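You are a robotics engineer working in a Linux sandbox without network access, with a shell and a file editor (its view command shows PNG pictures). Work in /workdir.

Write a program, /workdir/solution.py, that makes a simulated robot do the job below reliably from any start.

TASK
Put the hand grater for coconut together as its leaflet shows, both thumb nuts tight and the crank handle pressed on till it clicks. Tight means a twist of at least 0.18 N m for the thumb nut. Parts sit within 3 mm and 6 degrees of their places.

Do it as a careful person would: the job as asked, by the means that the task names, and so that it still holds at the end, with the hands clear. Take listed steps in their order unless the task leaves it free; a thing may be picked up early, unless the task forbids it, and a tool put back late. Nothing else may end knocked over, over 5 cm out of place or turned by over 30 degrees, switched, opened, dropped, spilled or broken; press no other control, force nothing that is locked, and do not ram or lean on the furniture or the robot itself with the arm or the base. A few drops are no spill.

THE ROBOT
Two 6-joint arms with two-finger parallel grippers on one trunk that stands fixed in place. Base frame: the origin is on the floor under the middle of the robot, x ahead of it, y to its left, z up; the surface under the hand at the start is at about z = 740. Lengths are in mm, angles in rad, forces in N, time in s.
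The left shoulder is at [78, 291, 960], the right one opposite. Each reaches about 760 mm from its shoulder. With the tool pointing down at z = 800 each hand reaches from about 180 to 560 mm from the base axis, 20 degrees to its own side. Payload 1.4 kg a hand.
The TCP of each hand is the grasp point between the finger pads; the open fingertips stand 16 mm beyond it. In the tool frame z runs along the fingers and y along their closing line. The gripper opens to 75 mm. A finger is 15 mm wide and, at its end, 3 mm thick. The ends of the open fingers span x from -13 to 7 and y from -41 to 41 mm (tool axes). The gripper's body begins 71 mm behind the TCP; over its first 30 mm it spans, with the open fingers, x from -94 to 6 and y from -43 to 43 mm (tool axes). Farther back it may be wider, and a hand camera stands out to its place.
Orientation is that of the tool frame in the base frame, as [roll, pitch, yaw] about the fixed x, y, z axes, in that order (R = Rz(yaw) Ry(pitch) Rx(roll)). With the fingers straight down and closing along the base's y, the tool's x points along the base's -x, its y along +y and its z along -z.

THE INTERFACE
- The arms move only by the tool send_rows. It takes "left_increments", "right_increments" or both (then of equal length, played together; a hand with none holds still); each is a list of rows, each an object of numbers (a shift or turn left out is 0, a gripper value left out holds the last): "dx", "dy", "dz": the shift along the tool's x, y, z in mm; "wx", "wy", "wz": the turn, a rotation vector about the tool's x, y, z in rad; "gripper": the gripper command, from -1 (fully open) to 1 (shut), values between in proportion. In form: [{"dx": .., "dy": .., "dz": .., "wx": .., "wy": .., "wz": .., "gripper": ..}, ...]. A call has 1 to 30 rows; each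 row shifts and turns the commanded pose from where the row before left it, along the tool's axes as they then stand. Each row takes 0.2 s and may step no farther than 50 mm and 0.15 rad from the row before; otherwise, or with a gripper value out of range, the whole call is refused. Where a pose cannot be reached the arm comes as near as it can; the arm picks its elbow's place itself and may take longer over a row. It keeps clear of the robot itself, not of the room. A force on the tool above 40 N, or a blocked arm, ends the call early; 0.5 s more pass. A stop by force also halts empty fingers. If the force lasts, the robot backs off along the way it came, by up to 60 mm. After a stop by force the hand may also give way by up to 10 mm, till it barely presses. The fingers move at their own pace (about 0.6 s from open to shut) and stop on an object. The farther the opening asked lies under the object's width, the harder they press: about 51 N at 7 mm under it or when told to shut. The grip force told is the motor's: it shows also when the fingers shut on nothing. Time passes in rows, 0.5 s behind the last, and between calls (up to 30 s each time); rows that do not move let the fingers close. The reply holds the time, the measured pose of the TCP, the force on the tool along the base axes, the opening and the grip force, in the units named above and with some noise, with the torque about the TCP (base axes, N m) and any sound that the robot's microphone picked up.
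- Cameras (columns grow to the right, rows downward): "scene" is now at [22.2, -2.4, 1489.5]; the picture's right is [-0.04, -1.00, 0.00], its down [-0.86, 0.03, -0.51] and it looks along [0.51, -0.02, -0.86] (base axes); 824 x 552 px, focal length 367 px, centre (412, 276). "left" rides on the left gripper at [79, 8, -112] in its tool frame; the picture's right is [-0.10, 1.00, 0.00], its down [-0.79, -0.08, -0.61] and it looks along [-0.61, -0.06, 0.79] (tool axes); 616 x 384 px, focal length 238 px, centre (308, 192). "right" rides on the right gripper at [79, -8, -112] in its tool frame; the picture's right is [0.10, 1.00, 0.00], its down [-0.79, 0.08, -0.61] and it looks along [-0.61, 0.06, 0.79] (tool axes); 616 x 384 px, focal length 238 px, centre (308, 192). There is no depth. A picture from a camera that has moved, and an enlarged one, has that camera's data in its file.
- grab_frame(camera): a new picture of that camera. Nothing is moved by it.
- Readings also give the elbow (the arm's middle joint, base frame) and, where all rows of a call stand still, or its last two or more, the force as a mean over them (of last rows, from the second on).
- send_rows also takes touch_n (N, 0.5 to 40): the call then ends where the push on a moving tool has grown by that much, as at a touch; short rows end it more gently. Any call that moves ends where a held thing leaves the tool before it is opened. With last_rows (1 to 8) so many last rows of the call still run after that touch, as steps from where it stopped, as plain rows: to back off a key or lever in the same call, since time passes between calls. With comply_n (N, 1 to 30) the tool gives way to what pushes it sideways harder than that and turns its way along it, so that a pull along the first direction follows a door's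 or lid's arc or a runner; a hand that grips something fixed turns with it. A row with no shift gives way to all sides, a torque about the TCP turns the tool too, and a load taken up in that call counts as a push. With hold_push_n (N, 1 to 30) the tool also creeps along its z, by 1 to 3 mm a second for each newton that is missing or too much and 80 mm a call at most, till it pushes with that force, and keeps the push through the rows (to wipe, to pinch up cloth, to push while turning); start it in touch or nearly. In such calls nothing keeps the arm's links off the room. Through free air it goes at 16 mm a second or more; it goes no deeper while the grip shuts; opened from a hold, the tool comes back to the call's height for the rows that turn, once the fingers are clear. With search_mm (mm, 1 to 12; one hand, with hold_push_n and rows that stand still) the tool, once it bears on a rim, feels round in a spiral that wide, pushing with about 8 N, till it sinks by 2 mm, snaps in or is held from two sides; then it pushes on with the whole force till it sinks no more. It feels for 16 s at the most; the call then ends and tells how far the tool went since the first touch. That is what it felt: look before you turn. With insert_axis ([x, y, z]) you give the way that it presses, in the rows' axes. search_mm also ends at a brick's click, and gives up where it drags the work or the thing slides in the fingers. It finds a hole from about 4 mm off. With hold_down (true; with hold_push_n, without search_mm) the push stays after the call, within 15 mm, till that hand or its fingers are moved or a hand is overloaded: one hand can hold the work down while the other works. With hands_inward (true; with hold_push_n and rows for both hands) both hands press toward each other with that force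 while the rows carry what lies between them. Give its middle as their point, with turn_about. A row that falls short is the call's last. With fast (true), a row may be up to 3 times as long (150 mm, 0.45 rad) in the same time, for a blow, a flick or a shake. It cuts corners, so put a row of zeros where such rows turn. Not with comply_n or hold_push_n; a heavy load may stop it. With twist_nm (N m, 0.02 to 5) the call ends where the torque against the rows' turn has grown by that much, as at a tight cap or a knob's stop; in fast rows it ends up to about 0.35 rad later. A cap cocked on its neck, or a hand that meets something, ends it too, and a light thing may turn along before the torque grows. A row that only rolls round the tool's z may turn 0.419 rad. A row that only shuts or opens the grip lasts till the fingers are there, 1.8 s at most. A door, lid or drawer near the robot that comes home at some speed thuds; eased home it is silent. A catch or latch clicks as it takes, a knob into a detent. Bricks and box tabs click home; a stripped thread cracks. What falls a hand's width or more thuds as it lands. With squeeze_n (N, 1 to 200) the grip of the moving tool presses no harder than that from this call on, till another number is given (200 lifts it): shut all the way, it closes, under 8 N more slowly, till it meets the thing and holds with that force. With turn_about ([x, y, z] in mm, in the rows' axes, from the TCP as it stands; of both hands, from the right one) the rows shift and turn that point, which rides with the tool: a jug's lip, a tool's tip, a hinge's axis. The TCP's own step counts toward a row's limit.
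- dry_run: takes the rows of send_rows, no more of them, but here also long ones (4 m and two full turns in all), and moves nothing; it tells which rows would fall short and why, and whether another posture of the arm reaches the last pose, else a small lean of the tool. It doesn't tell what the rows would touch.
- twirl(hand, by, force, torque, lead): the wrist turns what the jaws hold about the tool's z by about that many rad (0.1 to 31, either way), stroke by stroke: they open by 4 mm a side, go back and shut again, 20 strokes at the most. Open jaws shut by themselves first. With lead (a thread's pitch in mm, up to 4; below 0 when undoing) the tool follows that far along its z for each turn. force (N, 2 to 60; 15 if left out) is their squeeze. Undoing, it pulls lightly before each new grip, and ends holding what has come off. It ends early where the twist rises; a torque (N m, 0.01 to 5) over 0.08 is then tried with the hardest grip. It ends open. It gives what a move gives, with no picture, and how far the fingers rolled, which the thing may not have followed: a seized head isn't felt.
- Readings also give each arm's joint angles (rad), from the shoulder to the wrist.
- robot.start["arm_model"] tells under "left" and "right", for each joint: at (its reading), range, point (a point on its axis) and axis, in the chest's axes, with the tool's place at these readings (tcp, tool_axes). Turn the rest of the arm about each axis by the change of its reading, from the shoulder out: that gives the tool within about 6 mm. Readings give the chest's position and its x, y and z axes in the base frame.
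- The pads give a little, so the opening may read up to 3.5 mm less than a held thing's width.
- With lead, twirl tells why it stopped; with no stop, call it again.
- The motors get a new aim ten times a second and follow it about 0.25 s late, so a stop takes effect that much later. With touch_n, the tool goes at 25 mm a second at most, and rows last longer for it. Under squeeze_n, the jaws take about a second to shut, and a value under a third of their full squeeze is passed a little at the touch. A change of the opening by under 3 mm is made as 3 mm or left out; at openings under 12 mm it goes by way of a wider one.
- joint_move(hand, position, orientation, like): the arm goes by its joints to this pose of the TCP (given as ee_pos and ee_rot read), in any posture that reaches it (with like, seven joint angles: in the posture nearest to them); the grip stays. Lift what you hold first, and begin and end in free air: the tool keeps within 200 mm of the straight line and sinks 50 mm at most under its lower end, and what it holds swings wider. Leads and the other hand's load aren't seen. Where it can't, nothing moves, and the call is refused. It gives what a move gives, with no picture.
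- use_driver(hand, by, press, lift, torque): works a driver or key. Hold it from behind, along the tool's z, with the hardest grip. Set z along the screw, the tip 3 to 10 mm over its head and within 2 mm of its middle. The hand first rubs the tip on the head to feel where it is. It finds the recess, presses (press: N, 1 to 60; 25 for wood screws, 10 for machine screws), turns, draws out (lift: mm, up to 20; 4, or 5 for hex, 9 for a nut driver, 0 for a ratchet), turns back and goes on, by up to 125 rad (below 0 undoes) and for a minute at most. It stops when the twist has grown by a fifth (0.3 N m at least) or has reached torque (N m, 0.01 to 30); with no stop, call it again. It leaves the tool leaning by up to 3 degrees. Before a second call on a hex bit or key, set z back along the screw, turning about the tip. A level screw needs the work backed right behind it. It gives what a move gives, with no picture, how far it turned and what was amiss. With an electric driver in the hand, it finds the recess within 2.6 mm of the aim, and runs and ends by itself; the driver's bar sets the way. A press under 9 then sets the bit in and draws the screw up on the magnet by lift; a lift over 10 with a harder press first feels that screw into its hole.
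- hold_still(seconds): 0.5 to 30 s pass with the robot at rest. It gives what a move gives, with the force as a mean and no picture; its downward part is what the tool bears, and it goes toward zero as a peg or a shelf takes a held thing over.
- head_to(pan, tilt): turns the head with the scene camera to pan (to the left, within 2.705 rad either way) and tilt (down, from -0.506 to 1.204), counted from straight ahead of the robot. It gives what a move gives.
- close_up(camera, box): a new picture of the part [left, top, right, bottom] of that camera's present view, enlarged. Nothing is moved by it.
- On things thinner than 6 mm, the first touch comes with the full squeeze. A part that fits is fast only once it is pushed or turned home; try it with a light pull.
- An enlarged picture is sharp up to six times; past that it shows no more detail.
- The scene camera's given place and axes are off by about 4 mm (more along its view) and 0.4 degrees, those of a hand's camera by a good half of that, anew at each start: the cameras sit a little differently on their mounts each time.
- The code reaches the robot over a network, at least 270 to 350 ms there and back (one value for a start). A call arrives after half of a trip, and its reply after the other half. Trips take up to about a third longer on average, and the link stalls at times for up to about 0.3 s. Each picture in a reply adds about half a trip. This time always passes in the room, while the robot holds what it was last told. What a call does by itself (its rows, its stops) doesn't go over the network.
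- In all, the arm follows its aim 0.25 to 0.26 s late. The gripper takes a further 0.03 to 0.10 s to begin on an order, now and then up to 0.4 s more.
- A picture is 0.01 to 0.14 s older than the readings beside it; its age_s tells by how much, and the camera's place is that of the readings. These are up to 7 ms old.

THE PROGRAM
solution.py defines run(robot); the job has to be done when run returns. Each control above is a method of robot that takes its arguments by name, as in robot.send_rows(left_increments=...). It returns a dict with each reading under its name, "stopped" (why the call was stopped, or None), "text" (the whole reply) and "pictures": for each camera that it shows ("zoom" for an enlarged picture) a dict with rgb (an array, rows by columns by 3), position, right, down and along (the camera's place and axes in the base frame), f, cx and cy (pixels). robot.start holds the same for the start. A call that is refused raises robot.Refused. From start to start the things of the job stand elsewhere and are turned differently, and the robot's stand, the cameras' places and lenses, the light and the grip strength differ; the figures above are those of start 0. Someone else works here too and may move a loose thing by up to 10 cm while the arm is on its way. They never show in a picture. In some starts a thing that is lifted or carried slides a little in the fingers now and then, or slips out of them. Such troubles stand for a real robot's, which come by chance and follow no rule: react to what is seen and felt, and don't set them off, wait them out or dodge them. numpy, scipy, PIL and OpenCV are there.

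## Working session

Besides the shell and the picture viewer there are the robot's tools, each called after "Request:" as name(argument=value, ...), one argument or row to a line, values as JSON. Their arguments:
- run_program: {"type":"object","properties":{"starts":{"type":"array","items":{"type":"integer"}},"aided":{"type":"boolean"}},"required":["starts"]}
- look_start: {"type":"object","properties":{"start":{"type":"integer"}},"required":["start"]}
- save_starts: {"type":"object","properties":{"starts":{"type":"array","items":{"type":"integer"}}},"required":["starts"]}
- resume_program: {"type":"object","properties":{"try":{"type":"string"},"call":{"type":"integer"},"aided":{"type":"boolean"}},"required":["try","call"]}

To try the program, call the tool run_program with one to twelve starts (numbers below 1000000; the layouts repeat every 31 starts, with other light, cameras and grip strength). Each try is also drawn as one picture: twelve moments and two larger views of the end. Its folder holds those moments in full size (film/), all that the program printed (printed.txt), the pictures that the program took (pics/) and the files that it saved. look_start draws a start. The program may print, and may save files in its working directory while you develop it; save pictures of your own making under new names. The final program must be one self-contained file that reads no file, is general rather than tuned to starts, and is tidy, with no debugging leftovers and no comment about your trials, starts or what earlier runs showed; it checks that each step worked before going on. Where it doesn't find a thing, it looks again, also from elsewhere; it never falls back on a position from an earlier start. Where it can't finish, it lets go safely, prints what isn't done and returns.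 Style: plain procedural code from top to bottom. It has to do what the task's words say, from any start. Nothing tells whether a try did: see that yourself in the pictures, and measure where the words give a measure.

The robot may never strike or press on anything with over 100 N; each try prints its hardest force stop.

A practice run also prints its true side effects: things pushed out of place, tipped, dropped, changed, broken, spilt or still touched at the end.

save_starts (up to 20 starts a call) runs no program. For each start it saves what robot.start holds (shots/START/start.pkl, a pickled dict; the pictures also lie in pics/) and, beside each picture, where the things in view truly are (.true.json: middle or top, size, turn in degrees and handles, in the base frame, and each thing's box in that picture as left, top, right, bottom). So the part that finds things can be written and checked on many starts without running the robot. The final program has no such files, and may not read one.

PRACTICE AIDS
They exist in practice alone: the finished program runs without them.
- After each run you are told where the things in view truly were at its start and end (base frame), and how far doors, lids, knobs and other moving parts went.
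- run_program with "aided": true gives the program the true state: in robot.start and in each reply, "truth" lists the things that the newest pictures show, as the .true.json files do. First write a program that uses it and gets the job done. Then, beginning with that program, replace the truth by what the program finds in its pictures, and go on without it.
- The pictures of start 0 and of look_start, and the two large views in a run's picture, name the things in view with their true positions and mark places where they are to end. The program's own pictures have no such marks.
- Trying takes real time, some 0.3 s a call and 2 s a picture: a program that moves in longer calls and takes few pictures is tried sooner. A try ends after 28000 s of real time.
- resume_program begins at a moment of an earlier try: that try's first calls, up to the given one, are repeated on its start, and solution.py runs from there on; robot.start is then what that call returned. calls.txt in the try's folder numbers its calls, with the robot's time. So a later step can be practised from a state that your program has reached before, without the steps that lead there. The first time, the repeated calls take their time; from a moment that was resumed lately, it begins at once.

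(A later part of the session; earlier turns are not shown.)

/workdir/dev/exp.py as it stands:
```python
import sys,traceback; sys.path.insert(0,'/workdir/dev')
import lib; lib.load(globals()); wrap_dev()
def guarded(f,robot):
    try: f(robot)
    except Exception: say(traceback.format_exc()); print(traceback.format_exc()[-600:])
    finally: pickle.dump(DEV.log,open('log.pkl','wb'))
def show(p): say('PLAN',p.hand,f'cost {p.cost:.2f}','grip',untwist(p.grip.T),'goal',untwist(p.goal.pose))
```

View /workdir/tmp/a.png

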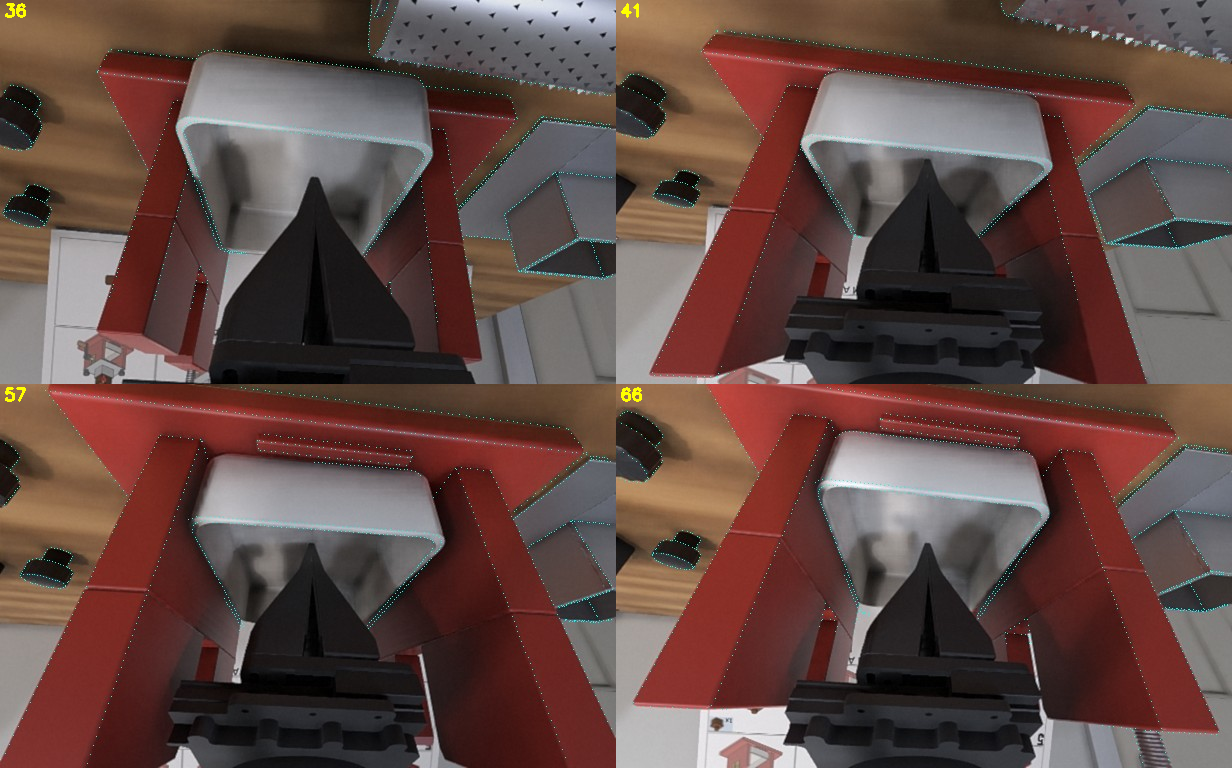

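```bash
cd /workdir; ls; wc -l src/* dev/*; cat solution.py
```

```text
dev
pics
runs
shots
solution.py
src
start0
tmp
     27 src/m0_head.py
    133 src/m1_geometry.py
     75 src/m2_parts.py
    199 src/m3_arms.py
    174 src/m4_vision.py
    227 src/m5_motion.py
    106 src/m6_plan.py
     51 src/m7_handle.py
    122 src/m8_steps.py
      0 dev/__pycache__
     32 dev/basic.py
      4 dev/d.sh
     25 dev/dims.py
      7 dev/exp.py
     77 dev/fit0.py
    111 dev/geo0.py
      8 dev/lib.py
     23 dev/offline.py
     11 dev/ortho.py
      4 dev/ovs.py
     44 dev/par0.py
     10 dev/sheet.py
     84 dev/tools.py
   1554 total
exec(open('/workdir/dev/exp.py').read())
def main(robot):
    aided_begin(robot)
    for h in HANDS: look(h)
    p=choose('pan',pan_goals()); show(p); h=p.hand
    pick(h,'pan',p.grip); say('in hand',untwist(relative('pan')@p.grip.T)); checkpoint('pan held')
    put_in(h,p.goal,1.5,1.,(1.,),4.)
    T=p.goal.pose; let_go(h,'frame',6); note('pan','frame',pose((0,T[1,3]*1.1,20))@HALF_TURNS[int(T[0,0]<0)],spread((2,8,1),(.03,.01,.03))); look(h,'pan','frame'); say('pan',rel('pan')); tell_truth(); checkpoint('pan set')
    nudge_pan(); tell_truth(); checkpoint('pan in')
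    sides=[0,1]
    for n in ('block 1','block 2'):
        p=choose(n,block_goals(sides)); show(p); h=p.hand; sides.remove(int(p.goal.pose[0,3]<0))
        pick(h,n,p.grip); say('in hand',untwist(relative(n)@p.grip.T))
        put_in(h,p.goal,.8,1.)
        let_go(h,'frame',23); look(h,n,'frame'); say(n,rel(n)); tell_truth(); checkpoint(n+' in')
def run(robot): guarded(main,robot)wc: dev/__pycache__: Is a directory
```

```bash
cd /workdir; cat src/m0_head.py src/m1_geometry.py src/m2_parts.py src/m3_arms.py
```

```text
"""Puts the hand grater for coconut together in the order of its leaflet.

The hand cameras find the parts and measure them against models of their edges. Each measure also
corrects a model of how the soft arms' true poses differ from their readings. Lengths are in mm.
"""
from functools import lru_cache
from types import SimpleNamespace as Bag

import cv2
import numpy as np
from numpy.linalg import inv, norm
from scipy.spatial.transform import Rotation

TABLE = 740.
HANDS = ('left', 'right')
PAINTS = ('red', 'brass', 'black', 'steel', 'wood')
UP = np.array([0., 0., 1.])
DEG = np.pi / 180

# What is known while the program runs; run() fills it.
now = Bag()


class Trouble(Exception):
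    """A move did not go as meant."""


# ---------------------------------------------------------------- geometry

def rot(w):
    return cv2.Rodrigues(np.asarray(w, float))[0]


def rotvec(R):
    return Rotation.from_matrix(R).as_rotvec()


def unit(v):
    return v / np.maximum(np.linalg.norm(v, axis=-1, keepdims=True), 1e-12)


def pose(p=(0, 0, 0), w=(0, 0, 0)):
    """A 4x4 pose from a shift and a rotation vector."""
    T = np.eye(4)
    T[:3, :3], T[:3, 3] = rot(w), p
    return T


def twist(x):
    return pose(x[:3], x[3:])


def untwist(T):
    return np.r_[T[:3, 3], rotvec(T[:3, :3])]


def apply(T, P):
    """Points P under a pose, or under a stack of poses."""
    P = np.asarray(P, float)
    if P.ndim == 1:
        return T[..., :3, :3] @ P + T[..., :3, 3]
    return P @ np.swapaxes(T[..., :3, :3], -1, -2) + T[..., None, :3, 3]


def shifted(T, d):
    """A pose, or a stack of poses, shifted along the outer axes."""
    T = T.copy()
    T[..., :3, 3] += d
    return T


def axes(x, y, z, p):
    T = np.eye(4)
    T[:3] = np.c_[x, y, z, p]
    return T


def gap(A, B):
    """Distance and angle between two poses."""
    d = untwist(inv(A) @ B)
    return norm(d[:3]), norm(d[3:])


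def loft(rings, paint='steel', bevel=0., crease=.6):
    """A convex solid through rings of corners: its face planes, and its edges with their two faces."""
    rings = np.asarray(rings, float)
    corners, after = rings.reshape(-1, 3), np.roll(rings, -1, 1)
    middle = corners.mean(0)
    sides = unit(np.cross(after[1:] - rings[:-1], rings[1:] - after[:-1]))
    sides *= np.sign(np.sum(sides * (rings[:-1] + after[1:] - 2 * middle), -1))[..., None]
    caps = [unit(np.cross(ring, np.roll(ring, -1, 0)).sum(0)) for ring in (rings[0], rings[-1])]
    caps = [n * np.sign(n @ (ring.mean(0) - middle)) for n, ring in zip(caps, (rings[0], rings[-1]))]
    faces = np.concatenate([np.tile(caps[0], rings[:1, :, :1].shape), sides, np.tile(caps[1], rings[:1, :, :1].shape)])
    a, b, n1, n2 = [np.concatenate(pair).reshape(-1, 3) for pair in (
        (rings, rings[:-1]), (after, rings[1:]), (faces[:-1], np.roll(sides, 1, 1)), (faces[1:], sides))]
    normals = np.concatenate([sides.reshape(-1, 3), caps])
    return Bag(a=a, b=b, n1=n1, n2=n2, sharp=np.sum(n1 * n2, 1) < np.cos(crease), normals=normals,
               offsets=(corners @ normals.T).max(0), corners=corners, middle=middle,
               radius=norm(corners - middle, axis=1).max(), paint=paint, bevel=bevel)


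def prism(outline, low, high, axis=2, **look):
    return loft([np.insert(np.asarray(outline, float), axis, h, axis=1) for h in (low, high)], **look)


def box(x0, x1, y0, y1, z0, z1, **look):
    return prism([(x0, y0), (x1, y0), (x1, y1), (x0, y1)], z0, z1, **look)


def lathe(profile, at=(0, 0), axis=2, sides=24, **look):
    """A round solid from (height, radius) pairs."""
    t = np.arange(sides) * 2 * np.pi / sides
    return loft([np.insert(np.c_[np.cos(t), np.sin(t)] * r + at, axis, h, axis=1) for h, r in profile], **look)


def clearance(solids, P, far=40.):
    """About how far each point lies outside the solids (below 0 inside), up to far."""
    d = np.full(len(P), far)
    for s in solids:
        near = np.flatnonzero(np.sum((P - s.middle) ** 2, 1) < (s.radius + far) ** 2)
        if len(near):
            d[near] = np.minimum(d[near], (P[near] @ s.normals.T - s.offsets).max(1))
    return d


def hidden(solids, P, eye, margin):
    """Which of the sight lines from P to eye pass through a solid that is grown by margin."""
    hit = np.zeros(len(P), bool)
    rays = unit(P - eye)
    for s in solids:
        to = s.middle - eye
        near = np.flatnonzero(~hit & (to @ to - (rays @ to) ** 2 < (s.radius + 2 * abs(margin)) ** 2))
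        if len(near):
            a, b = P[near] @ s.normals.T - s.offsets - margin, s.normals @ eye - s.offsets - margin
            t = a / np.where(np.abs(a - b) < 1e-9, 1e-9, a - b)
            enter = np.where(a > 0, np.where(b <= 0, t, 9), 0).max(1)
            hit[near] = enter < np.where((a <= 0) & (b > 0), t, 1).min(1)
    return hit


def shape(solids, step=1.5):
    """A body made of solids: points along its true edges, without the seams between the solids."""
    columns = []
    for s in solids:
        length = norm(s.b - s.a, axis=1)
        count = np.maximum(1, np.round(length / step)).astype(int)
        e = np.repeat(np.arange(len(count)), count)
        along = (np.concatenate([np.arange(k) for k in count]) + .5) / count[e]
        columns.append((s.a[e] + along[:, None] * (s.b - s.a)[e], unit(s.b - s.a)[e], s.n1[e], s.n2[e], s.sharp[e],
                        (length / count)[e], np.full(len(e), s.bevel), np.full(len(e), PAINTS.index(s.paint))))
    p, t, n1, n2, sharp, length, bevel, paint = [np.concatenate(c) for c in zip(*columns)]
    hollow, left, right = [clearance(solids, p + .2 * unit(d), 1.) < 0 for d in (n1 + n2, n1 - n2, n2 - n1)]
    k = np.where(hollow, (left != right) & sharp, ~left & ~right)
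    corners = np.concatenate([s.corners for s in solids])
    dots = np.concatenate([corners, p[k]])
    return Bag(solids=solids, corners=corners, dots=dots[np.unique(np.round(dots / 6), axis=0, return_index=True)[1]],
               p=p[k], t=t[k], n1=n1[k], n2=n2[k], sharp=sharp[k], length=length[k], bevel=(bevel * ~hollow)[k],
               hollow=hollow[k], paint=paint[k])


# ---------------------------------------------------------------- the parts

def frame_solids():
    """x runs along the roller."""
    solids = [box(-100, 100, -80, 80, 0, 18, paint='red', bevel=3.)]
    for s in (1, -1):
        solids.append(box(s * 52, s * 68, -68, 68, 18, 82, paint='red', bevel=.7))
        for t in (1, -1):
            pillar = [(t * 14.5, 82), (t * 68, 82), (t * 68, 128), (t * 17.5, 128), (t * 14.5, 125)]
            solids.append(prism(pillar, s * 52, s * 68, axis=0, paint='red', bevel=.7))
        solids.append(lathe([(128, 3), (143, 3), (144, 2)], at=(s * 60, s * 55), sides=12))
        solids.append(box(-30, 30, s * 69, s * 73, 18, 22, paint='red', bevel=.5))
    return solids


def pan_solids():
    def rounded(x, y, r):
        t = np.linspace(0, np.pi / 2, 5)
        return np.concatenate([np.c_[np.cos(t + k * np.pi / 2), np.sin(t + k * np.pi / 2)] * r + (a * (x - r), b * (y - r))
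                               for k, (a, b) in enumerate([(1, 1), (-1, 1), (-1, -1), (1, -1)])])
    outer, inner = rounded(48, 65, 9.5), rounded(45.4, 62.4, 6.9)
    return [prism(rounded(45.8, 62.8, 7.3), 0, 2.6)] + [prism([outer[k - 1], outer[k], inner[k], inner[k - 1]], 1.6, 36, bevel=.15)
                                     for k in range(len(outer))]


def block_solids():
    look = dict(paint='brass', bevel=.3)
    solids = [box(-8.7, 8.7, -6.5, 6.5, 0, 12, **look)]
    for t in (1, -1):
        solids.append(prism([(t * 6.5, 0), (t * 14, 0), (t * 14, 44), (t * 9.5, 44), (t * 6.5, 40)], -8.7, 8.7, axis=0, **look))
        solids += [box(s * 8.7, s * 11.5, t * 10, t * 20, 0, 44, **look) for s in (1, -1)]
    return solids


def roller_solids():
    """x runs from the drum's middle to the long end."""
    return [lathe([(a, r), (b, r)], axis=0, sides=sides, bevel=.4) for a, b, r, sides in (
        (-44.5, 44.5, 23, 36), (-47, -44.5, 11, 24), (44.5, 47, 11, 24), (-76, -47, 6, 20), (47, 106, 6, 20))]


def hopper_solids():
    solids = [box(-70, 70, -68, -25.5, 0, 2.5, bevel=.2), box(-70, 70, 25.5, 68, 0, 2.5, bevel=.2)]
    for s in (1, -1):
        solids += [box(s * 30.5, s * 70, -25.5, 25.5, 0, 2.5, bevel=.2), box(-33, 33, s * 25.5, s * 28, 2.5, 50, bevel=.3),
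                   box(s * 30.5, s * 33, -25.5, 25.5, 2.5, 50, bevel=.3), lathe([(2.4, 4), (2.7, 4)], at=(s * 60, s * 55), sides=12)]
    return solids


def nut_solids():
    return [lathe([(0, 7.8), (14, 7.8)], paint='black', bevel=.5), lathe([(14, 13.4), (28, 13.4)], paint='black', bevel=.7)]


def crank_solids():
    """x runs from the bore's mouth outward; the arm hangs along -z."""
    return [lathe([(0, 13.1), (25, 13.1)], axis=0, paint='black', bevel=.7),
            box(18.4, 25, -6.8, 6.8, -65, -11.3, paint='black', bevel=.7),
            lathe([(25, 7), (29, 10.2), (65, 10.2), (69, 7)], at=(0, -55), axis=0, paint='wood', crease=1.2)]


def pusher_solids():
    knob = [(63, 9), (64, 12), (66, 14.2), (69, 15), (76, 15), (79, 14.2), (81, 12), (82, 9)]
    return [box(-27.5, 27.5, -24, 24, 0, 46, paint='wood', bevel=1.5), box(-34, 34, -29, 29, 46, 52, paint='wood', bevel=1.5),
            lathe([(52, 9), (63, 9)], paint='wood', sides=16), lathe(knob, paint='wood')]


SHAPES = {kind: shape(solids()) for kind, solids in dict(
    frame=frame_solids, pan=pan_solids, block=block_solids, roller=roller_solids, hopper=hopper_solids,
    nut=nut_solids, crank=crank_solids, pusher=pusher_solids).items()}
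NAMES = ('frame', 'pan', 'block 1', 'block 2', 'roller', 'hopper', 'nut 1', 'nut 2', 'crank', 'pusher')


def kind_of(name):
    return name.split()[0]


# ---------------------------------------------------------------- the arms

ARM_BASE = {'left': pose((60, 300, 960)), 'right': pose((60, -300, 960))}
UPPER_ARM, FOREARM, WRIST, CROOK = 264., 252.3, 73.8, .2402
TCP = np.array([44., 0., 166.6])
JOINT_LOW = np.array([-2.58, -1.536, CROOK, -1.536, -1.536, -2.059])
JOINT_HIGH = np.array([2.58, 2.059, 3.054, 1.536, 1.536, 2.059])


def chain(q):
    """The tool's pose over the arm's base."""
    return (pose(w=(0, 0, q[0])) @ pose((20, 0, 0), (0, q[1], 0)) @ pose((0, 0, UPPER_ARM), (0, q[2] - CROOK, 0))
            @ pose((0, 0, FOREARM), (0, q[3] + CROOK, 0)) @ pose((0, 0, WRIST), (q[4], 0, 0))
            @ pose(w=(0, 0, q[5])) @ pose(TCP))


def joints(T):
    """The joint angles for a tool pose, or a stack of them, over the arm's base. Out of reach, the elbow overstretches."""
    W, x, z = apply(T, -TCP), T[..., :3, 0], T[..., :3, 2]
    turn = np.arctan2(W[..., 1], W[..., 0])
    c, s = np.cos(turn), np.sin(turn)
    lean = np.arctan2(z[..., 0] * c + z[..., 1] * s, z[..., 2]) % (2 * np.pi)
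    r, h = np.hypot(W[..., 0], W[..., 1]) - 20 - WRIST * np.sin(lean), W[..., 2] - WRIST * np.cos(lean)
    k = (r * r + h * h - UPPER_ARM ** 2 - FOREARM ** 2) / (2 * UPPER_ARM * FOREARM)
    bend = np.arccos(np.clip(k, -1, 1))
    shoulder = np.arctan2(r, h) - np.arctan2(FOREARM * np.sin(bend), UPPER_ARM + FOREARM * np.cos(bend))
    ex = np.stack([np.cos(lean) * c, np.cos(lean) * s, -np.sin(lean)], -1)
    return np.stack([turn, shoulder, bend + CROOK - np.sqrt(2 * np.maximum(k - 1, 0)), lean - shoulder - bend - CROOK,
                     np.arcsin(np.clip(z[..., 0] * s - z[..., 1] * c, -1, 1)),
                     np.arctan2(np.sum(x * np.cross(z, ex), -1), np.sum(x * ex, -1))], -1)


def levers(q):
    """How the TCP shifts as each joint turns: one row for each joint."""
    return np.array([chain(q + d)[:3, 3] - chain(q)[:3, 3] for d in np.eye(6) * 1e-5]) / 1e-5


def finger_solids(opening):
    solids = [box(-97, 12, -46, 46, -90, -61)]
    for s in (1, -1):
        rings = [[(x, s * (opening / 2 + y), z) for x, y in ((6, 0), (6, thick), (back, thick), (back, 0))]
                 for z, back, thick in ((16, -8, 3), (0, -19, 5), (-15, -33, 9), (-33, -50, 17), (-53, -94, 24), (-63, -94, 24))]
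        solids += [loft(pair) for pair in zip(rings, rings[1:])]
    return solids


@lru_cache(None)
def gripper_shape(opening):
    """The fingers, the motor, and the camera on its rod."""
    return shape(finger_solids(opening) + [box(-98, -8, -34, 34, -215, -90), box(-8, 66, -17, 17, -134, -106),
                                           box(66, 109, -29, 29, -139, -96)], step=6.)


# ---------------------------------------------------------------- what is known, as one Kalman filter
#
# For each hand: steady errors of its joints, passing errors of its joints, a shift of its base and a shift
# of its camera. For each part: a shift from its noted pose, which is told on the table, the frame or a hand.

SLOT = {name: slice(a, a + n) for name, a, n in
        [(hand, 24 * i, 24) for i, hand in enumerate(HANDS)] + [(name, 48 + 6 * i, 6) for i, name in enumerate(NAMES)]}
PASSING = np.array([.15, .2, .2, .25, .3, .4]) * DEG


def read_pose(reply, hand):
    return pose(reply[hand + '_ee_pos'], Rotation.from_euler('xyz', reply[hand + '_ee_rot']).as_rotvec())


def camera_pose(picture):
    u, _, v = np.linalg.svd(np.c_[picture['right'], picture['down'], picture['along']])
    return axes(*(u @ v).T, picture['position'])


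def begin(robot):
    start = robot.start
    now.robot, now.reply, now.parts = robot, start, {}
    now.x = np.zeros(SLOT[NAMES[-1]].stop)
    now.P = np.zeros((len(now.x), len(now.x)))
    now.read = {hand: read_pose(start, hand) for hand in HANDS}
    now.mount = {hand: inv(now.read[hand]) @ camera_pose(start['pictures'][hand]) for hand in HANDS}
    now.lens = {hand: Bag(f=p['f'], centre=np.array([p['cx'], p['cy']])) for hand, p in start['pictures'].items()}
    now.seen_at = {hand: read_joints(hand) for hand in HANDS}
    now.order, now.sag = dict(now.seen_at), {hand: Bag(by=np.zeros(6), at=np.zeros(6)) for hand in HANDS}
    for hand in HANDS:
        now.P[SLOT[hand], SLOT[hand]] = np.diag(np.r_[[2.5 * DEG] * 6, PASSING, [25] * 3, [DEG] * 3, [1.5] * 3, [.2 * DEG] * 3] ** 2)
        H = slope(lambda: tool(hand), [hand])
        absorb(H, np.diag([1 / 12 ** 2] * 3 + [0] * 3), np.zeros(6))


def read_joints(hand):
    return joints(inv(ARM_BASE[hand]) @ now.read[hand])


def arm_errors(hand):
    k = now.x[SLOT[hand]]
    return ARM_BASE[hand] @ twist(k[12:18]), k[:6] + k[6:12]


def tool(hand):
    """Where the tool truly is."""
    base, errors = arm_errors(hand)
    return base @ chain(read_joints(hand) + errors)


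def mount(hand):
    return now.mount[hand] @ twist(now.x[SLOT[hand]][18:])


def camera(hand):
    return tool(hand) @ mount(hand)


def joint_room(hand, T):
    """How far the joints stay from their limits (rad) at a true tool pose, or at each of a stack of them."""
    base, errors = arm_errors(hand)
    true = joints(inv(base) @ T)
    room = np.minimum(true - errors - JOINT_LOW, JOINT_HIGH - true + errors)
    room[..., 2] = np.minimum(room[..., 2], true[..., 2] - CROOK) / 2 - .1
    return room.min(-1)


def where(name):
    """The pose of a part, a tool or the table."""
    if name == 'table':
        return np.eye(4)
    return tool(name) if name in HANDS else where(now.parts[name].on) @ relative(name)


def relative(name):
    return now.parts[name].pose @ twist(now.x[SLOT[name]])


def spread(mm, rad):
    """The doubt in a pose, as a covariance, from its spread along and about the axes."""
    return np.diag(np.r_[np.broadcast_to(mm, 3), np.broadcast_to(rad, 3)] ** 2)


def seen_from(T, doubt):
    """A doubt in the axes of the pose T."""
    back = inv(T)
    change = np.kron(np.eye(2), back[:3, :3])
    change[:3, 3:] = np.cross(back[:3, 3], back[:3, :3].T).T
    return change @ doubt @ change.T


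def flat_spread(T, mm, rad):
    """The doubt in the pose T of a thing that may have slid and turned on a level face."""
    return seen_from(shifted(T, -T[:3, 3]), spread((mm, mm, .3), (.004, .004, rad)))


def grip_spread(T, mm, rad):
    """The doubt in the pose T, in a tool's axes, of a thing that may have slid and turned between the pads."""
    return seen_from(T, spread((mm, .1 + mm / 8, mm), (rad / 4, rad, rad / 4)))


def note(name, on, T, doubt):
    """Note a part anew at the pose T on its carrier, with that much doubt in its own axes."""
    now.parts[name] = Bag(on=on, pose=T, shape=SHAPES[kind_of(name)])
    k = SLOT[name]
    now.x[k] = now.P[k] = now.P[:, k] = 0
    now.P[k, k] = doubt


def doubt_more(name, doubt):
    now.P[SLOT[name], SLOT[name]] += doubt


def slope(pose_now, names):
    """How a pose changes, in its own axes, with the filter's numbers for these hands and parts."""
    H, back = np.zeros((6, len(now.x))), inv(pose_now())
    for name in set(names) & set(SLOT):
        for i in range(SLOT[name].start, SLOT[name].stop):
            now.x[i] += 1e-6
            D = back @ pose_now() / 1e-6
            now.x[i] -= 1e-6
            H[:, i] = D[0, 3], D[1, 3], D[2, 3], D[2, 1], D[0, 2], D[1, 0]
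    return H


def absorb(H, weight, pull):
    """Take in a measure of a pose, given by its information matrix and vector."""
    gain = now.P @ H.T @ inv(np.eye(6) + weight @ H @ now.P @ H.T)
    now.x += gain @ pull
    now.P -= gain @ weight @ H @ now.P
    now.P = (now.P + now.P.T) / 2


def fade(hand):
    """The passing errors of the joints change as the arm moves."""
    q = read_joints(hand)
    moved = norm(q - now.seen_at[hand])
    keep = np.exp(-moved / 1.2 - .1 * min(1, moved / .03))
    k = slice(SLOT[hand].start + 6, SLOT[hand].start + 12)
    now.x[k] *= keep
    now.P[k] *= keep
    now.P[:, k] *= keep
    now.P[k, k] += np.diag(PASSING ** 2) * (1 - keep ** 2)
    now.seen_at[hand] = q
```

```bash
cd /workdir; cat src/m4_vision.py src/m5_motion.py
```

```text
# ---------------------------------------------------------------- measuring a part in a picture

def project(view, P):
    return P[..., :2] / np.maximum(P[..., 2:], 1) * view.f + view.centre


def paint_maps(rgb):
    """For each paint, the pixels that may show it."""
    r, g, b = np.moveaxis(np.log(cv2.GaussianBlur(rgb.astype(np.float32), (0, 0), .9) + 6), 2, 0)
    rosy, warm, light = r + b - 2 * g, r - b, (r + g + b) / 3
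    plain = np.abs(rosy) < .26
    return np.array([(rosy > .22) & (r - g > .35), (rosy < -.24) & (warm > .75), (warm < .45) & plain & (light < 4.45),
                     (warm < .42) & plain & (light > 3.7), (warm > .42) & plain])


def as_view(hand, picture):
    """A picture made ready for measuring: log brightness, log colour, and the gripper that hides part of it."""
    now.read[hand] = camera_pose(picture) @ inv(now.mount[hand])
    fade(hand)
    g = np.log(cv2.GaussianBlur(picture['rgb'].astype(np.float32), (0, 0), .7) + 18)
    return Bag(hand=hand, rgb=picture['rgb'], f=picture['f'], centre=np.array([picture['cx'], picture['cy']]) - .5,
               image=np.dstack([g.mean(2), 1.6 * (g[..., 0] - g[..., 1]), 1.2 * (g[..., 2] - g[..., 1])]), edges=None,
               paints=paint_maps(picture['rgb']), read=now.read[hand],
               gripper=(finger_solids(now.reply[hand + '_gripper_width']), inv(mount(hand)), 1.5))


def pixels(maps, layer, u):
    u = np.round(u).astype(int)
    return maps[layer, u[..., 1].clip(0, maps.shape[1] - 1), u[..., 0].clip(0, maps.shape[2] - 1)]


def edge_maps(view):
    """For eight directions, how clear an edge runs across that direction at each pixel."""
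    if view.edges is None:
        gx, gy = [cv2.Sobel(view.image, cv2.CV_32F, a, 1 - a) / 4 for a in (1, 0)]
        xx, xy, yy = np.sum(gx * gx, 2), np.sum(gx * gy, 2), np.sum(gy * gy, 2)
        g = [np.sqrt(np.maximum(xx * c * c + 2 * xy * c * s + yy * s * s, 0))
             for c, s in np.float32([(np.cos(a), np.sin(a)) for a in np.arange(8) * np.pi / 8])]
        g = [np.maximum(g[k] - 1.5 * g[k - 4], 0) for k in range(8)]
        view.edges = np.array([cv2.GaussianBlur(cv2.dilate(e / (e + .1), np.ones((2, 2))), (0, 0), 1.1) for e in g])
    return view.edges


def edge_points(view, body, T, covers, spacing=4.):
    """The edges of a body at T (camera axes) that show: points in its axes, pixels and outward normals."""
    eye = inv(T)[:3, 3]
    f1, f2 = np.sum((eye - body.p) * body.n1, 1) > 0, np.sum((eye - body.p) * body.n2, 1) > 0
    i = np.flatnonzero((f1 != f2) | (body.sharp & f1))
    sight = unit(eye - body.p[i])
    corner, out = unit(body.n1[i] + body.n2[i]), unit(np.cross(body.t[i], sight))
    out *= np.where(np.sum(out * corner, 1) < 0, -1, 1)[:, None]
    rim = (f1 != f2)[i] & ~body.hollow[i]
    P = body.p[i] + body.bevel[i, None] * (
        np.where(rim[:, None], out, corner) - corner / np.maximum(np.sum(corner * body.n1[i], 1), .3)[:, None])
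    C = apply(T, P)
    u = project(view, C)
    run = (project(view, C + .1 * body.t[i] @ T[:3, :3].T) - u) * 10
    good = ((C[:, 2] > 20) & (u > 3).all(1) & (u < np.array(view.rgb.shape[1::-1]) - 4).all(1)
            & (np.abs(np.sum(sight * body.t[i], 1)) < .97))
    length = norm(run, axis=1) * body.length[i] * good
    k = np.flatnonzero(np.diff(np.floor(np.cumsum(length) / max(spacing, length.sum() / 900)), prepend=0) > 0)
    k = k[~hidden(body.solids, body.p[i[k]], eye, -.15)]
    for solids, S, margin in covers:
        k = k[~hidden(solids, apply(inv(S), C[k]), inv(S)[:3, 3], margin)]
    n = unit(run[k, ::-1] * (1, -1))
    n *= np.where(np.sum(n * (project(view, C[k] + .1 * out[k] @ T[:3, :3].T) - u[k]), 1) < 0, -1, 1)[:, None]
    g = np.c_[n, -np.sum(n * C[k, :2], 1) / C[k, 2]] * (view.f / C[k, 2:]) @ T[:3, :3]
    return Bag(P=P[k], u=u[k], n=n, rim=rim[k], paint=body.paint[i[k]], slope=np.c_[g, np.cross(P[k], g)])


def edges_near(view, points, reach):
    """Offsets and strengths of the clearest edges along each point's normal."""
    steps = np.arange(-reach - 2, reach + 3)[None, :, None] * points.n[:, None] + points.u[:, None]
    along = points.n[:, None, ::-1] * (1, -1)
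    line = sum(cv2.remap(view.image, np.float32(steps + k * along), None, cv2.INTER_LINEAR, borderMode=cv2.BORDER_REPLICATE)
               for k in range(-2, 3)) / 5
    g = norm(line[:, 2:] - line[:, :-2], axis=2)
    a, b, c = g[:, :-2], g[:, 1:-1], g[:, 2:]
    peak = np.where((b > a) & (b >= c), b, 0)
    offset = np.arange(-reach, reach + 1) + np.clip(.5 * (a - c) / np.minimum(a - 2 * b + c, -1e-6), -.5, .5)
    best = np.argsort(-peak, 1)[:, :4]
    peak = np.take_along_axis(peak, best, 1)
    return np.take_along_axis(offset, best, 1), peak ** 2 / (peak ** 2 + .06 ** 2)


def edge_score(view, u, n):
    """How well sets of pixels u lie on edges that have the normals n."""
    return pixels(edge_maps(view), np.round(np.arctan2(n[:, 1], n[:, 0]) * 8 / np.pi).astype(int) % 8, u).mean(-1)


def refine(view, body, T, expected, doubt, covers):
    """Draw the body from T onto the picture's edges. It is expected at a pose with that covariance."""
    for reach, blur in ((7, 2.4), (4, 1.2), (3, .8)):
        points = edge_points(view, body, T, covers)
        if len(points.u) < 12:
            return None
        offset, strength = edges_near(view, points, reach)
        J, prior, d = points.slope, untwist(inv(T) @ expected), np.zeros(6)
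        for width in blur * np.linspace(1.6, 1, 5):
            w = strength * np.exp(-.5 * ((offset - (J @ d)[:, None]) / width) ** 2)
            w /= w.sum(1, keepdims=True) + .15
            weight, pull = .3 / width ** 2 * (J.T * w.sum(1)) @ J, .3 / width ** 2 * J.T @ (w * offset).sum(1)
            d = prior + doubt @ np.linalg.solve(np.eye(6) + weight @ doubt, pull - weight @ prior)
        T = T @ twist(d)
    off = untwist(inv(expected) @ T)
    quality, surprise = w.sum(1).mean(), np.sqrt(off @ np.linalg.solve(doubt, off))
    painted = pixels(view.paints, points.paint, points.u - (2 + view.f / 250) * points.n).mean()
    return Bag(T=T, weight=weight, pull=pull - weight @ d + weight @ off, count=len(w), quality=quality, surprise=surprise,
               painted=painted, good=quality > .58 and painted > .25 and surprise < 5.5)


def match(view, body, expected, doubt, covers):
    """Find a body near its expected pose: a coarse search over the ways in which it is most in doubt, then refine."""
    points = edge_points(view, body, expected, covers)
    if len(points.u) < 12:
        return None
    root = np.linalg.cholesky(doubt)
    _, pace, ways = np.linalg.svd(points.slope @ root / np.sqrt(len(points.u)), full_matrices=False)
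    starts = [np.zeros(6)]
    if pace[0] > 1:
        step = 1.3
        while np.prod(2 * np.floor(3 * pace / step) + 1) > 9000:
            step *= 1.1
        z = np.stack(np.meshgrid(*[np.arange(-k, k + 1) * step / s for s, k in zip(pace, np.floor(3 * pace / step))]), -1)
        z = z.reshape(-1, 6)
        z = z[norm(z, axis=1) < 3.6]
        shifts = z @ ways @ root.T
        few = slice(None, None, 1 + len(points.u) // 160)
        moved = np.einsum('kij,nj->kni', Rotation.from_rotvec(shifts[:, 3:]).as_matrix(), points.P[few]) + shifts[:, None, :3]
        score = edge_score(view, project(view, apply(expected, moved)), points.n[few]) * (1 - .01 * np.sum(z * z, 1))
        starts = []
        while len(starts) < 3 and score.max() > 0:
            best = score.argmax()
            starts.append(shifts[best])
            score[(norm((z - z[best]) * pace, axis=1) < 2.5 * step) | (score < .75 * score[best])] = 0
    fits = [refine(view, body, expected @ twist(d), expected, doubt, covers) for d in starts]
    return max(filter(None, fits), key=lambda fit: fit.quality - .004 * fit.surprise ** 2, default=None)


def covers_in(view, name=None):
    """What may hide a part: the gripper and the other parts."""
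    back = inv(camera(view.hand))
    return [view.gripper] + [(part.shape.solids, back @ where(n), .3) for n, part in now.parts.items() if n != name]


def measure(view, name, leeway=()):
    """Measure a part in a view and, if it is found there, take the measure in.

    Where it does not fit well, it may have shifted: each of the doubts in leeway is then tried in turn.
    """
    hand, part = view.hand, now.parts[name]

    def in_camera():
        return inv(camera(hand)) @ where(name)

    expected = in_camera()
    corners = apply(expected, part.shape.corners)
    u = project(view, corners)
    if corners[:, 2].max() < 30 or (u.max(0) < 0).any() or (u.min(0) > view.rgb.shape[1::-1]).any():
        return None
    H, covers = slope(in_camera, [hand, name, part.on]), covers_in(view, name)
    slack = spread(.25, .35 / np.ptp(part.shape.corners, axis=0).max())
    fit, added = None, 0
    for more in (0, *leeway):
        if fit and fit.good and fit.quality > .68:
            break
        new = match(view, part.shape, expected, H @ now.P @ H.T + slack + more, covers)
        if new and (not fit or (new.good, new.quality) > (fit.good, fit.quality + .04)):
            fit, added = new, more
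    if fit and fit.good:
        doubt_more(name, added)
        loosen = inv(np.eye(6) + fit.weight @ slack)
        absorb(H, loosen @ fit.weight, loosen @ fit.pull)
    return fit
# ---------------------------------------------------------------- keeping clear

CELL, CORNER, CELLS = 10., np.array([0., -900.]), (100, 180)
PLATFORM = Bag(front=178., side=495., top=845.)


def cell_of(P):
    index = np.clip((P[..., :2] - CORNER) // CELL, 0, np.array(CELLS) - 1).astype(int)
    return index[..., 0], index[..., 1]


def other(hand):
    return HANDS[1 - HANDS.index(hand)]


def held_by(hand):
    return next((name for name, part in now.parts.items() if part.on == hand), None)


def obstacles(skip=()):
    """The parts that stand about, as shapes with their poses."""
    return [(part.shape, where(name)) for name, part in now.parts.items() if name not in skip and part.on not in HANDS]


def room_over_clutter(P):
    """How far points stay over the table, the other things on it and the robot's own platform."""
    platform = np.max([P[:, 0] - PLATFORM.front, np.abs(P[:, 1]) - PLATFORM.side, P[:, 2] - PLATFORM.top], 0)
    return min((P[:, 2] - now.ground[cell_of(P)]).min(), platform.min())


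def room_for(body, T, things, far=25., lift=0.):
    """How much room, up to far, a body at T has to the things and, if it were lifted, to what lies below."""
    P = apply(T, body.dots)
    room, low, high = min(far, room_over_clutter(P + UP * lift)), P.min(0) - far, P.max(0) + far
    for thing, S in things:
        Q = apply(S, thing.dots)
        Q = Q[((Q > low) & (Q < high)).all(1)]
        if len(Q) and room > 0:
            room = min(room, clearance(body.solids, apply(inv(T), Q), room).min(),
                       clearance(thing.solids, apply(inv(S), P), room).min())
    return room


def hand_room(T, opening, things):
    return room_for(gripper_shape(round(opening / 2) * 2), T, things)


# ---------------------------------------------------------------- moving
#
# The program keeps the joint angles that each arm was last ordered to. The joints are springs, so an order
# beyond a touch gives a known push. They also stick, so a fine move ends with a small shake that dies away.

STIFFNESS = np.array([80., 80., 80., 40., 10., 10.]) * 1000
SHAKE = np.outer([0, 1.2, -.9, .6, -.3, 0], [.6, 1, -1, 1, 1, 1]) * DEG
NO_PUSH = np.zeros(3)


def call(name, **args):
    try:
        reply = getattr(now.robot, name)(**args)
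    except now.robot.Refused as why:
        raise Trouble(f'{name} was refused: {why}')
    if 'left_ee_pos' in reply:
        now.reply, now.read = reply, {hand: read_pose(reply, hand) for hand in HANDS}
    return reply


def opening_of(hand):
    return now.reply[hand + '_gripper_width']


def grip_value(opening):
    return float(np.clip(1 - opening / 37.6, -1, 1))


def as_row(T):
    return dict(zip(('dx', 'dy', 'dz', 'wx', 'wy', 'wz'), map(float, untwist(T))))


def order_for(hand, T, push=NO_PUSH):
    """The order that brings the tool truly to T, where it pushes with that force."""
    base, errors = arm_errors(hand)
    q = joints(inv(base) @ T)
    return q - errors - now.sag[hand].by + (levers(q) @ push / STIFFNESS if push is not NO_PUSH else 0)


def paced(orders, step=40., turn=.13):
    """Evenly paced orders along a line of them, without its first."""
    poses = [chain(q) for q in orders]
    cost = np.cumsum([0] + [max(d / step, a / turn) + 1e-9 for d, a in map(gap, poses, poses[1:])])
    marks = np.linspace(0, cost[-1], int(cost[-1]) + 2)[1:]
    return list(np.transpose([np.interp(marks, cost, column) for column in np.transpose(orders)]))


def straight(hand, order, step):
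    """Orders that take the tool from the last order to a new one on a straight line."""
    A, B = chain(now.order[hand]), chain(order)
    way = untwist(inv(A) @ B)
    return paced([now.order[hand]] + [joints(A @ twist(way * s)) for s in (.25, .5, .75)] + [order], step)


def play(hand, orders, opening=None, **options):
    """Send one row for each order."""
    for first in range(0, len(orders), 30):
        line = [now.order[hand]] + [np.clip(q, JOINT_LOW + .008, JOINT_HIGH - .008) for q in orders[first:first + 30]]
        rows = [as_row(inv(chain(a)) @ chain(b)) for a, b in zip(line, line[1:])]
        if opening is not None and first == 0:
            rows[0]['gripper'] = grip_value(opening)
        reply = call('send_rows', **{hand + '_increments': rows}, **options)
        now.order[hand] = line[-1]
        if reply['stopped'] or 'out of reach' in reply['text']:
            now.order[hand] = read_joints(hand)
            raise Trouble(f"the {hand} arm stopped: {reply['stopped'] or 'out of reach'}")


def slide(hand, T, push=NO_PUSH, step=25.):
    play(hand, straight(hand, order_for(hand, T, push), step))


def ease(hand, T, push=NO_PUSH, step=25., shake=1.):
    """Go straight to a true pose and shake the joints' friction out there."""
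    order = order_for(hand, T, push)
    play(hand, straight(hand, order, step)[:-1] + list(order + SHAKE * shake))


def ease_in_air(hand, T, step=25.):
    """As ease, where nothing is touched: what the joints then lack of their order is their sag."""
    ease(hand, T, step=step)
    sag, order = now.sag[hand], now.order[hand]
    sag.by = sag.by + (read_joints(hand) - order - sag.by) * min(1, .6 + norm(order - sag.at))
    sag.at = order


def settle(hand, T, mm=1., deg=.8, tries=3):
    for _ in range(tries):
        ease_in_air(hand, T)
        off, turned = gap(tool(hand), T)
        if off < mm and turned < deg * DEG:
            break


def set_grip(hand, opening, **options):
    call('send_rows', **{hand + '_increments': [{'gripper': grip_value(opening)}]}, **options)
    if opening == 0 or abs(opening_of(hand) - opening) > 3:
        call('hold_still', seconds=.5)


def route(hand, goal, opening):
    """Legs of true poses from here to the goal that keep clear of everything: direct, or over the top."""
    base, errors = arm_errors(hand)
    things, load, start = obstacles(), held_by(hand), tool(hand)

    def room(T):
        free = hand_room(T, opening, things)
        return min(free, room_for(now.parts[load].shape, T @ relative(load), things)) if load else free

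    def angles(T):
        q = joints(inv(base) @ T)
        slack = np.array([.03, .03, .25, .03, .03, .03])
        return np.clip(q, JOINT_LOW + np.maximum(errors, 0) + slack, JOINT_HIGH + np.minimum(errors, 0) - slack)

    ends = [(T[:3, 3], room(T)) for T in (start, goal)]
    first, last = joints(inv(base) @ start), joints(inv(base) @ goal)
    top = max(start[2, 3], goal[2, 3])
    for height, inward in [(None, 0)] + [(top + h, back) for h in (0, 30, 60, 100, 150, 200) for back in (0, 70, 150)]:
        stops = [first, last]
        if height is not None:
            for T in (start, goal):
                toward = unit((base[:3, 3] - T[:3, 3]) * (1, 1, 0))
                stops.insert(-1, angles(shifted(T, UP * (height - T[2, 3]) + toward * inward)))
        legs = [[base @ chain(q) for q in np.linspace(a, b, int(np.abs(b - a).max() / .04) + 2)]
                for a, b in zip(stops, stops[1:]) if np.abs(b - a).max() > 1e-3]
        if all(room(T) >= min(20, *[free - 2 + .15 * norm(T[:3, 3] - p) for p, free in ends]) for leg in legs for T in leg):
            return legs
    raise Trouble(f'no free way for the {hand} hand')


def travel(hand, goal, opening=None):
    """Take the hand to a true pose along a free way, and open it meanwhile if told."""
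    orders = [now.order[hand]]
    for leg in route(hand, goal, max(opening or 0, opening_of(hand))):
        orders += paced([orders[-1]] + [order_for(hand, T) for T in leg[1:]])
        orders.append(orders[-1])
    play(hand, orders[1:] or orders, opening)


# ---------------------------------------------------------------- looking

def photo(hand, P=None):
    """A view from a hand camera, enlarged round the points P if they leave room for that."""
    if P is not None:
        wide = now.lens[hand]
        size = wide.centre * 2
        u = project(wide, apply(inv(camera(hand)), P))
        low, high = np.clip(u.min(0) - 18, 0, size), np.clip(u.max(0) + 18, 0, size * (1, .78))
        half = size / 2 * max(.33, ((high - low) / size).max())
        if half[0] < .4 * size[0]:
            middle = np.clip((low + high) / 2, half, size - half)
            box_px = [int(v) for v in np.r_[middle - half, middle + half]]
            return as_view(hand, call('close_up', camera=hand, box=box_px)['pictures']['zoom'])
    return as_view(hand, call('grab_frame', camera=hand)['pictures'][hand])


def leeway(name):
    """How a part may have shifted unnoticed."""
    on = now.parts[name].on
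    if on == 'table':
        return [flat_spread(where(name), 4, .06)]
    return [grip_spread(relative(name), 1.5, .04), grip_spread(relative(name), 5, .15)] if on in HANDS else [spread(2.5, .03)]


def look(hand, *names, at=None):
    """Measure the named parts, and the others in view with them. Tells whether all named ones were found."""
    if at is None and names:
        at = np.concatenate([apply(where(n), now.parts[n].shape.corners) for n in names])
    view = photo(hand, at)
    order = sorted(now.parts, key=lambda n: (n != 'frame', -np.ptp(now.parts[n].shape.corners, axis=0).prod()))
    if held_by(hand):
        doubt_more(held_by(hand), grip_spread(relative(held_by(hand)), .15, .004))
    now.fits = {n: measure(view, n, leeway(n) if n in names else ()) for n in order if now.parts[n].on != other(hand)}
    now.view = view
    return all(now.fits[n] and now.fits[n].good for n in names)


def must_see(hand, *names, at=None):
    if not look(hand, *names, at=at):
        raise Trouble(f"the {hand} camera does not find the {' and '.join(names)}")
```

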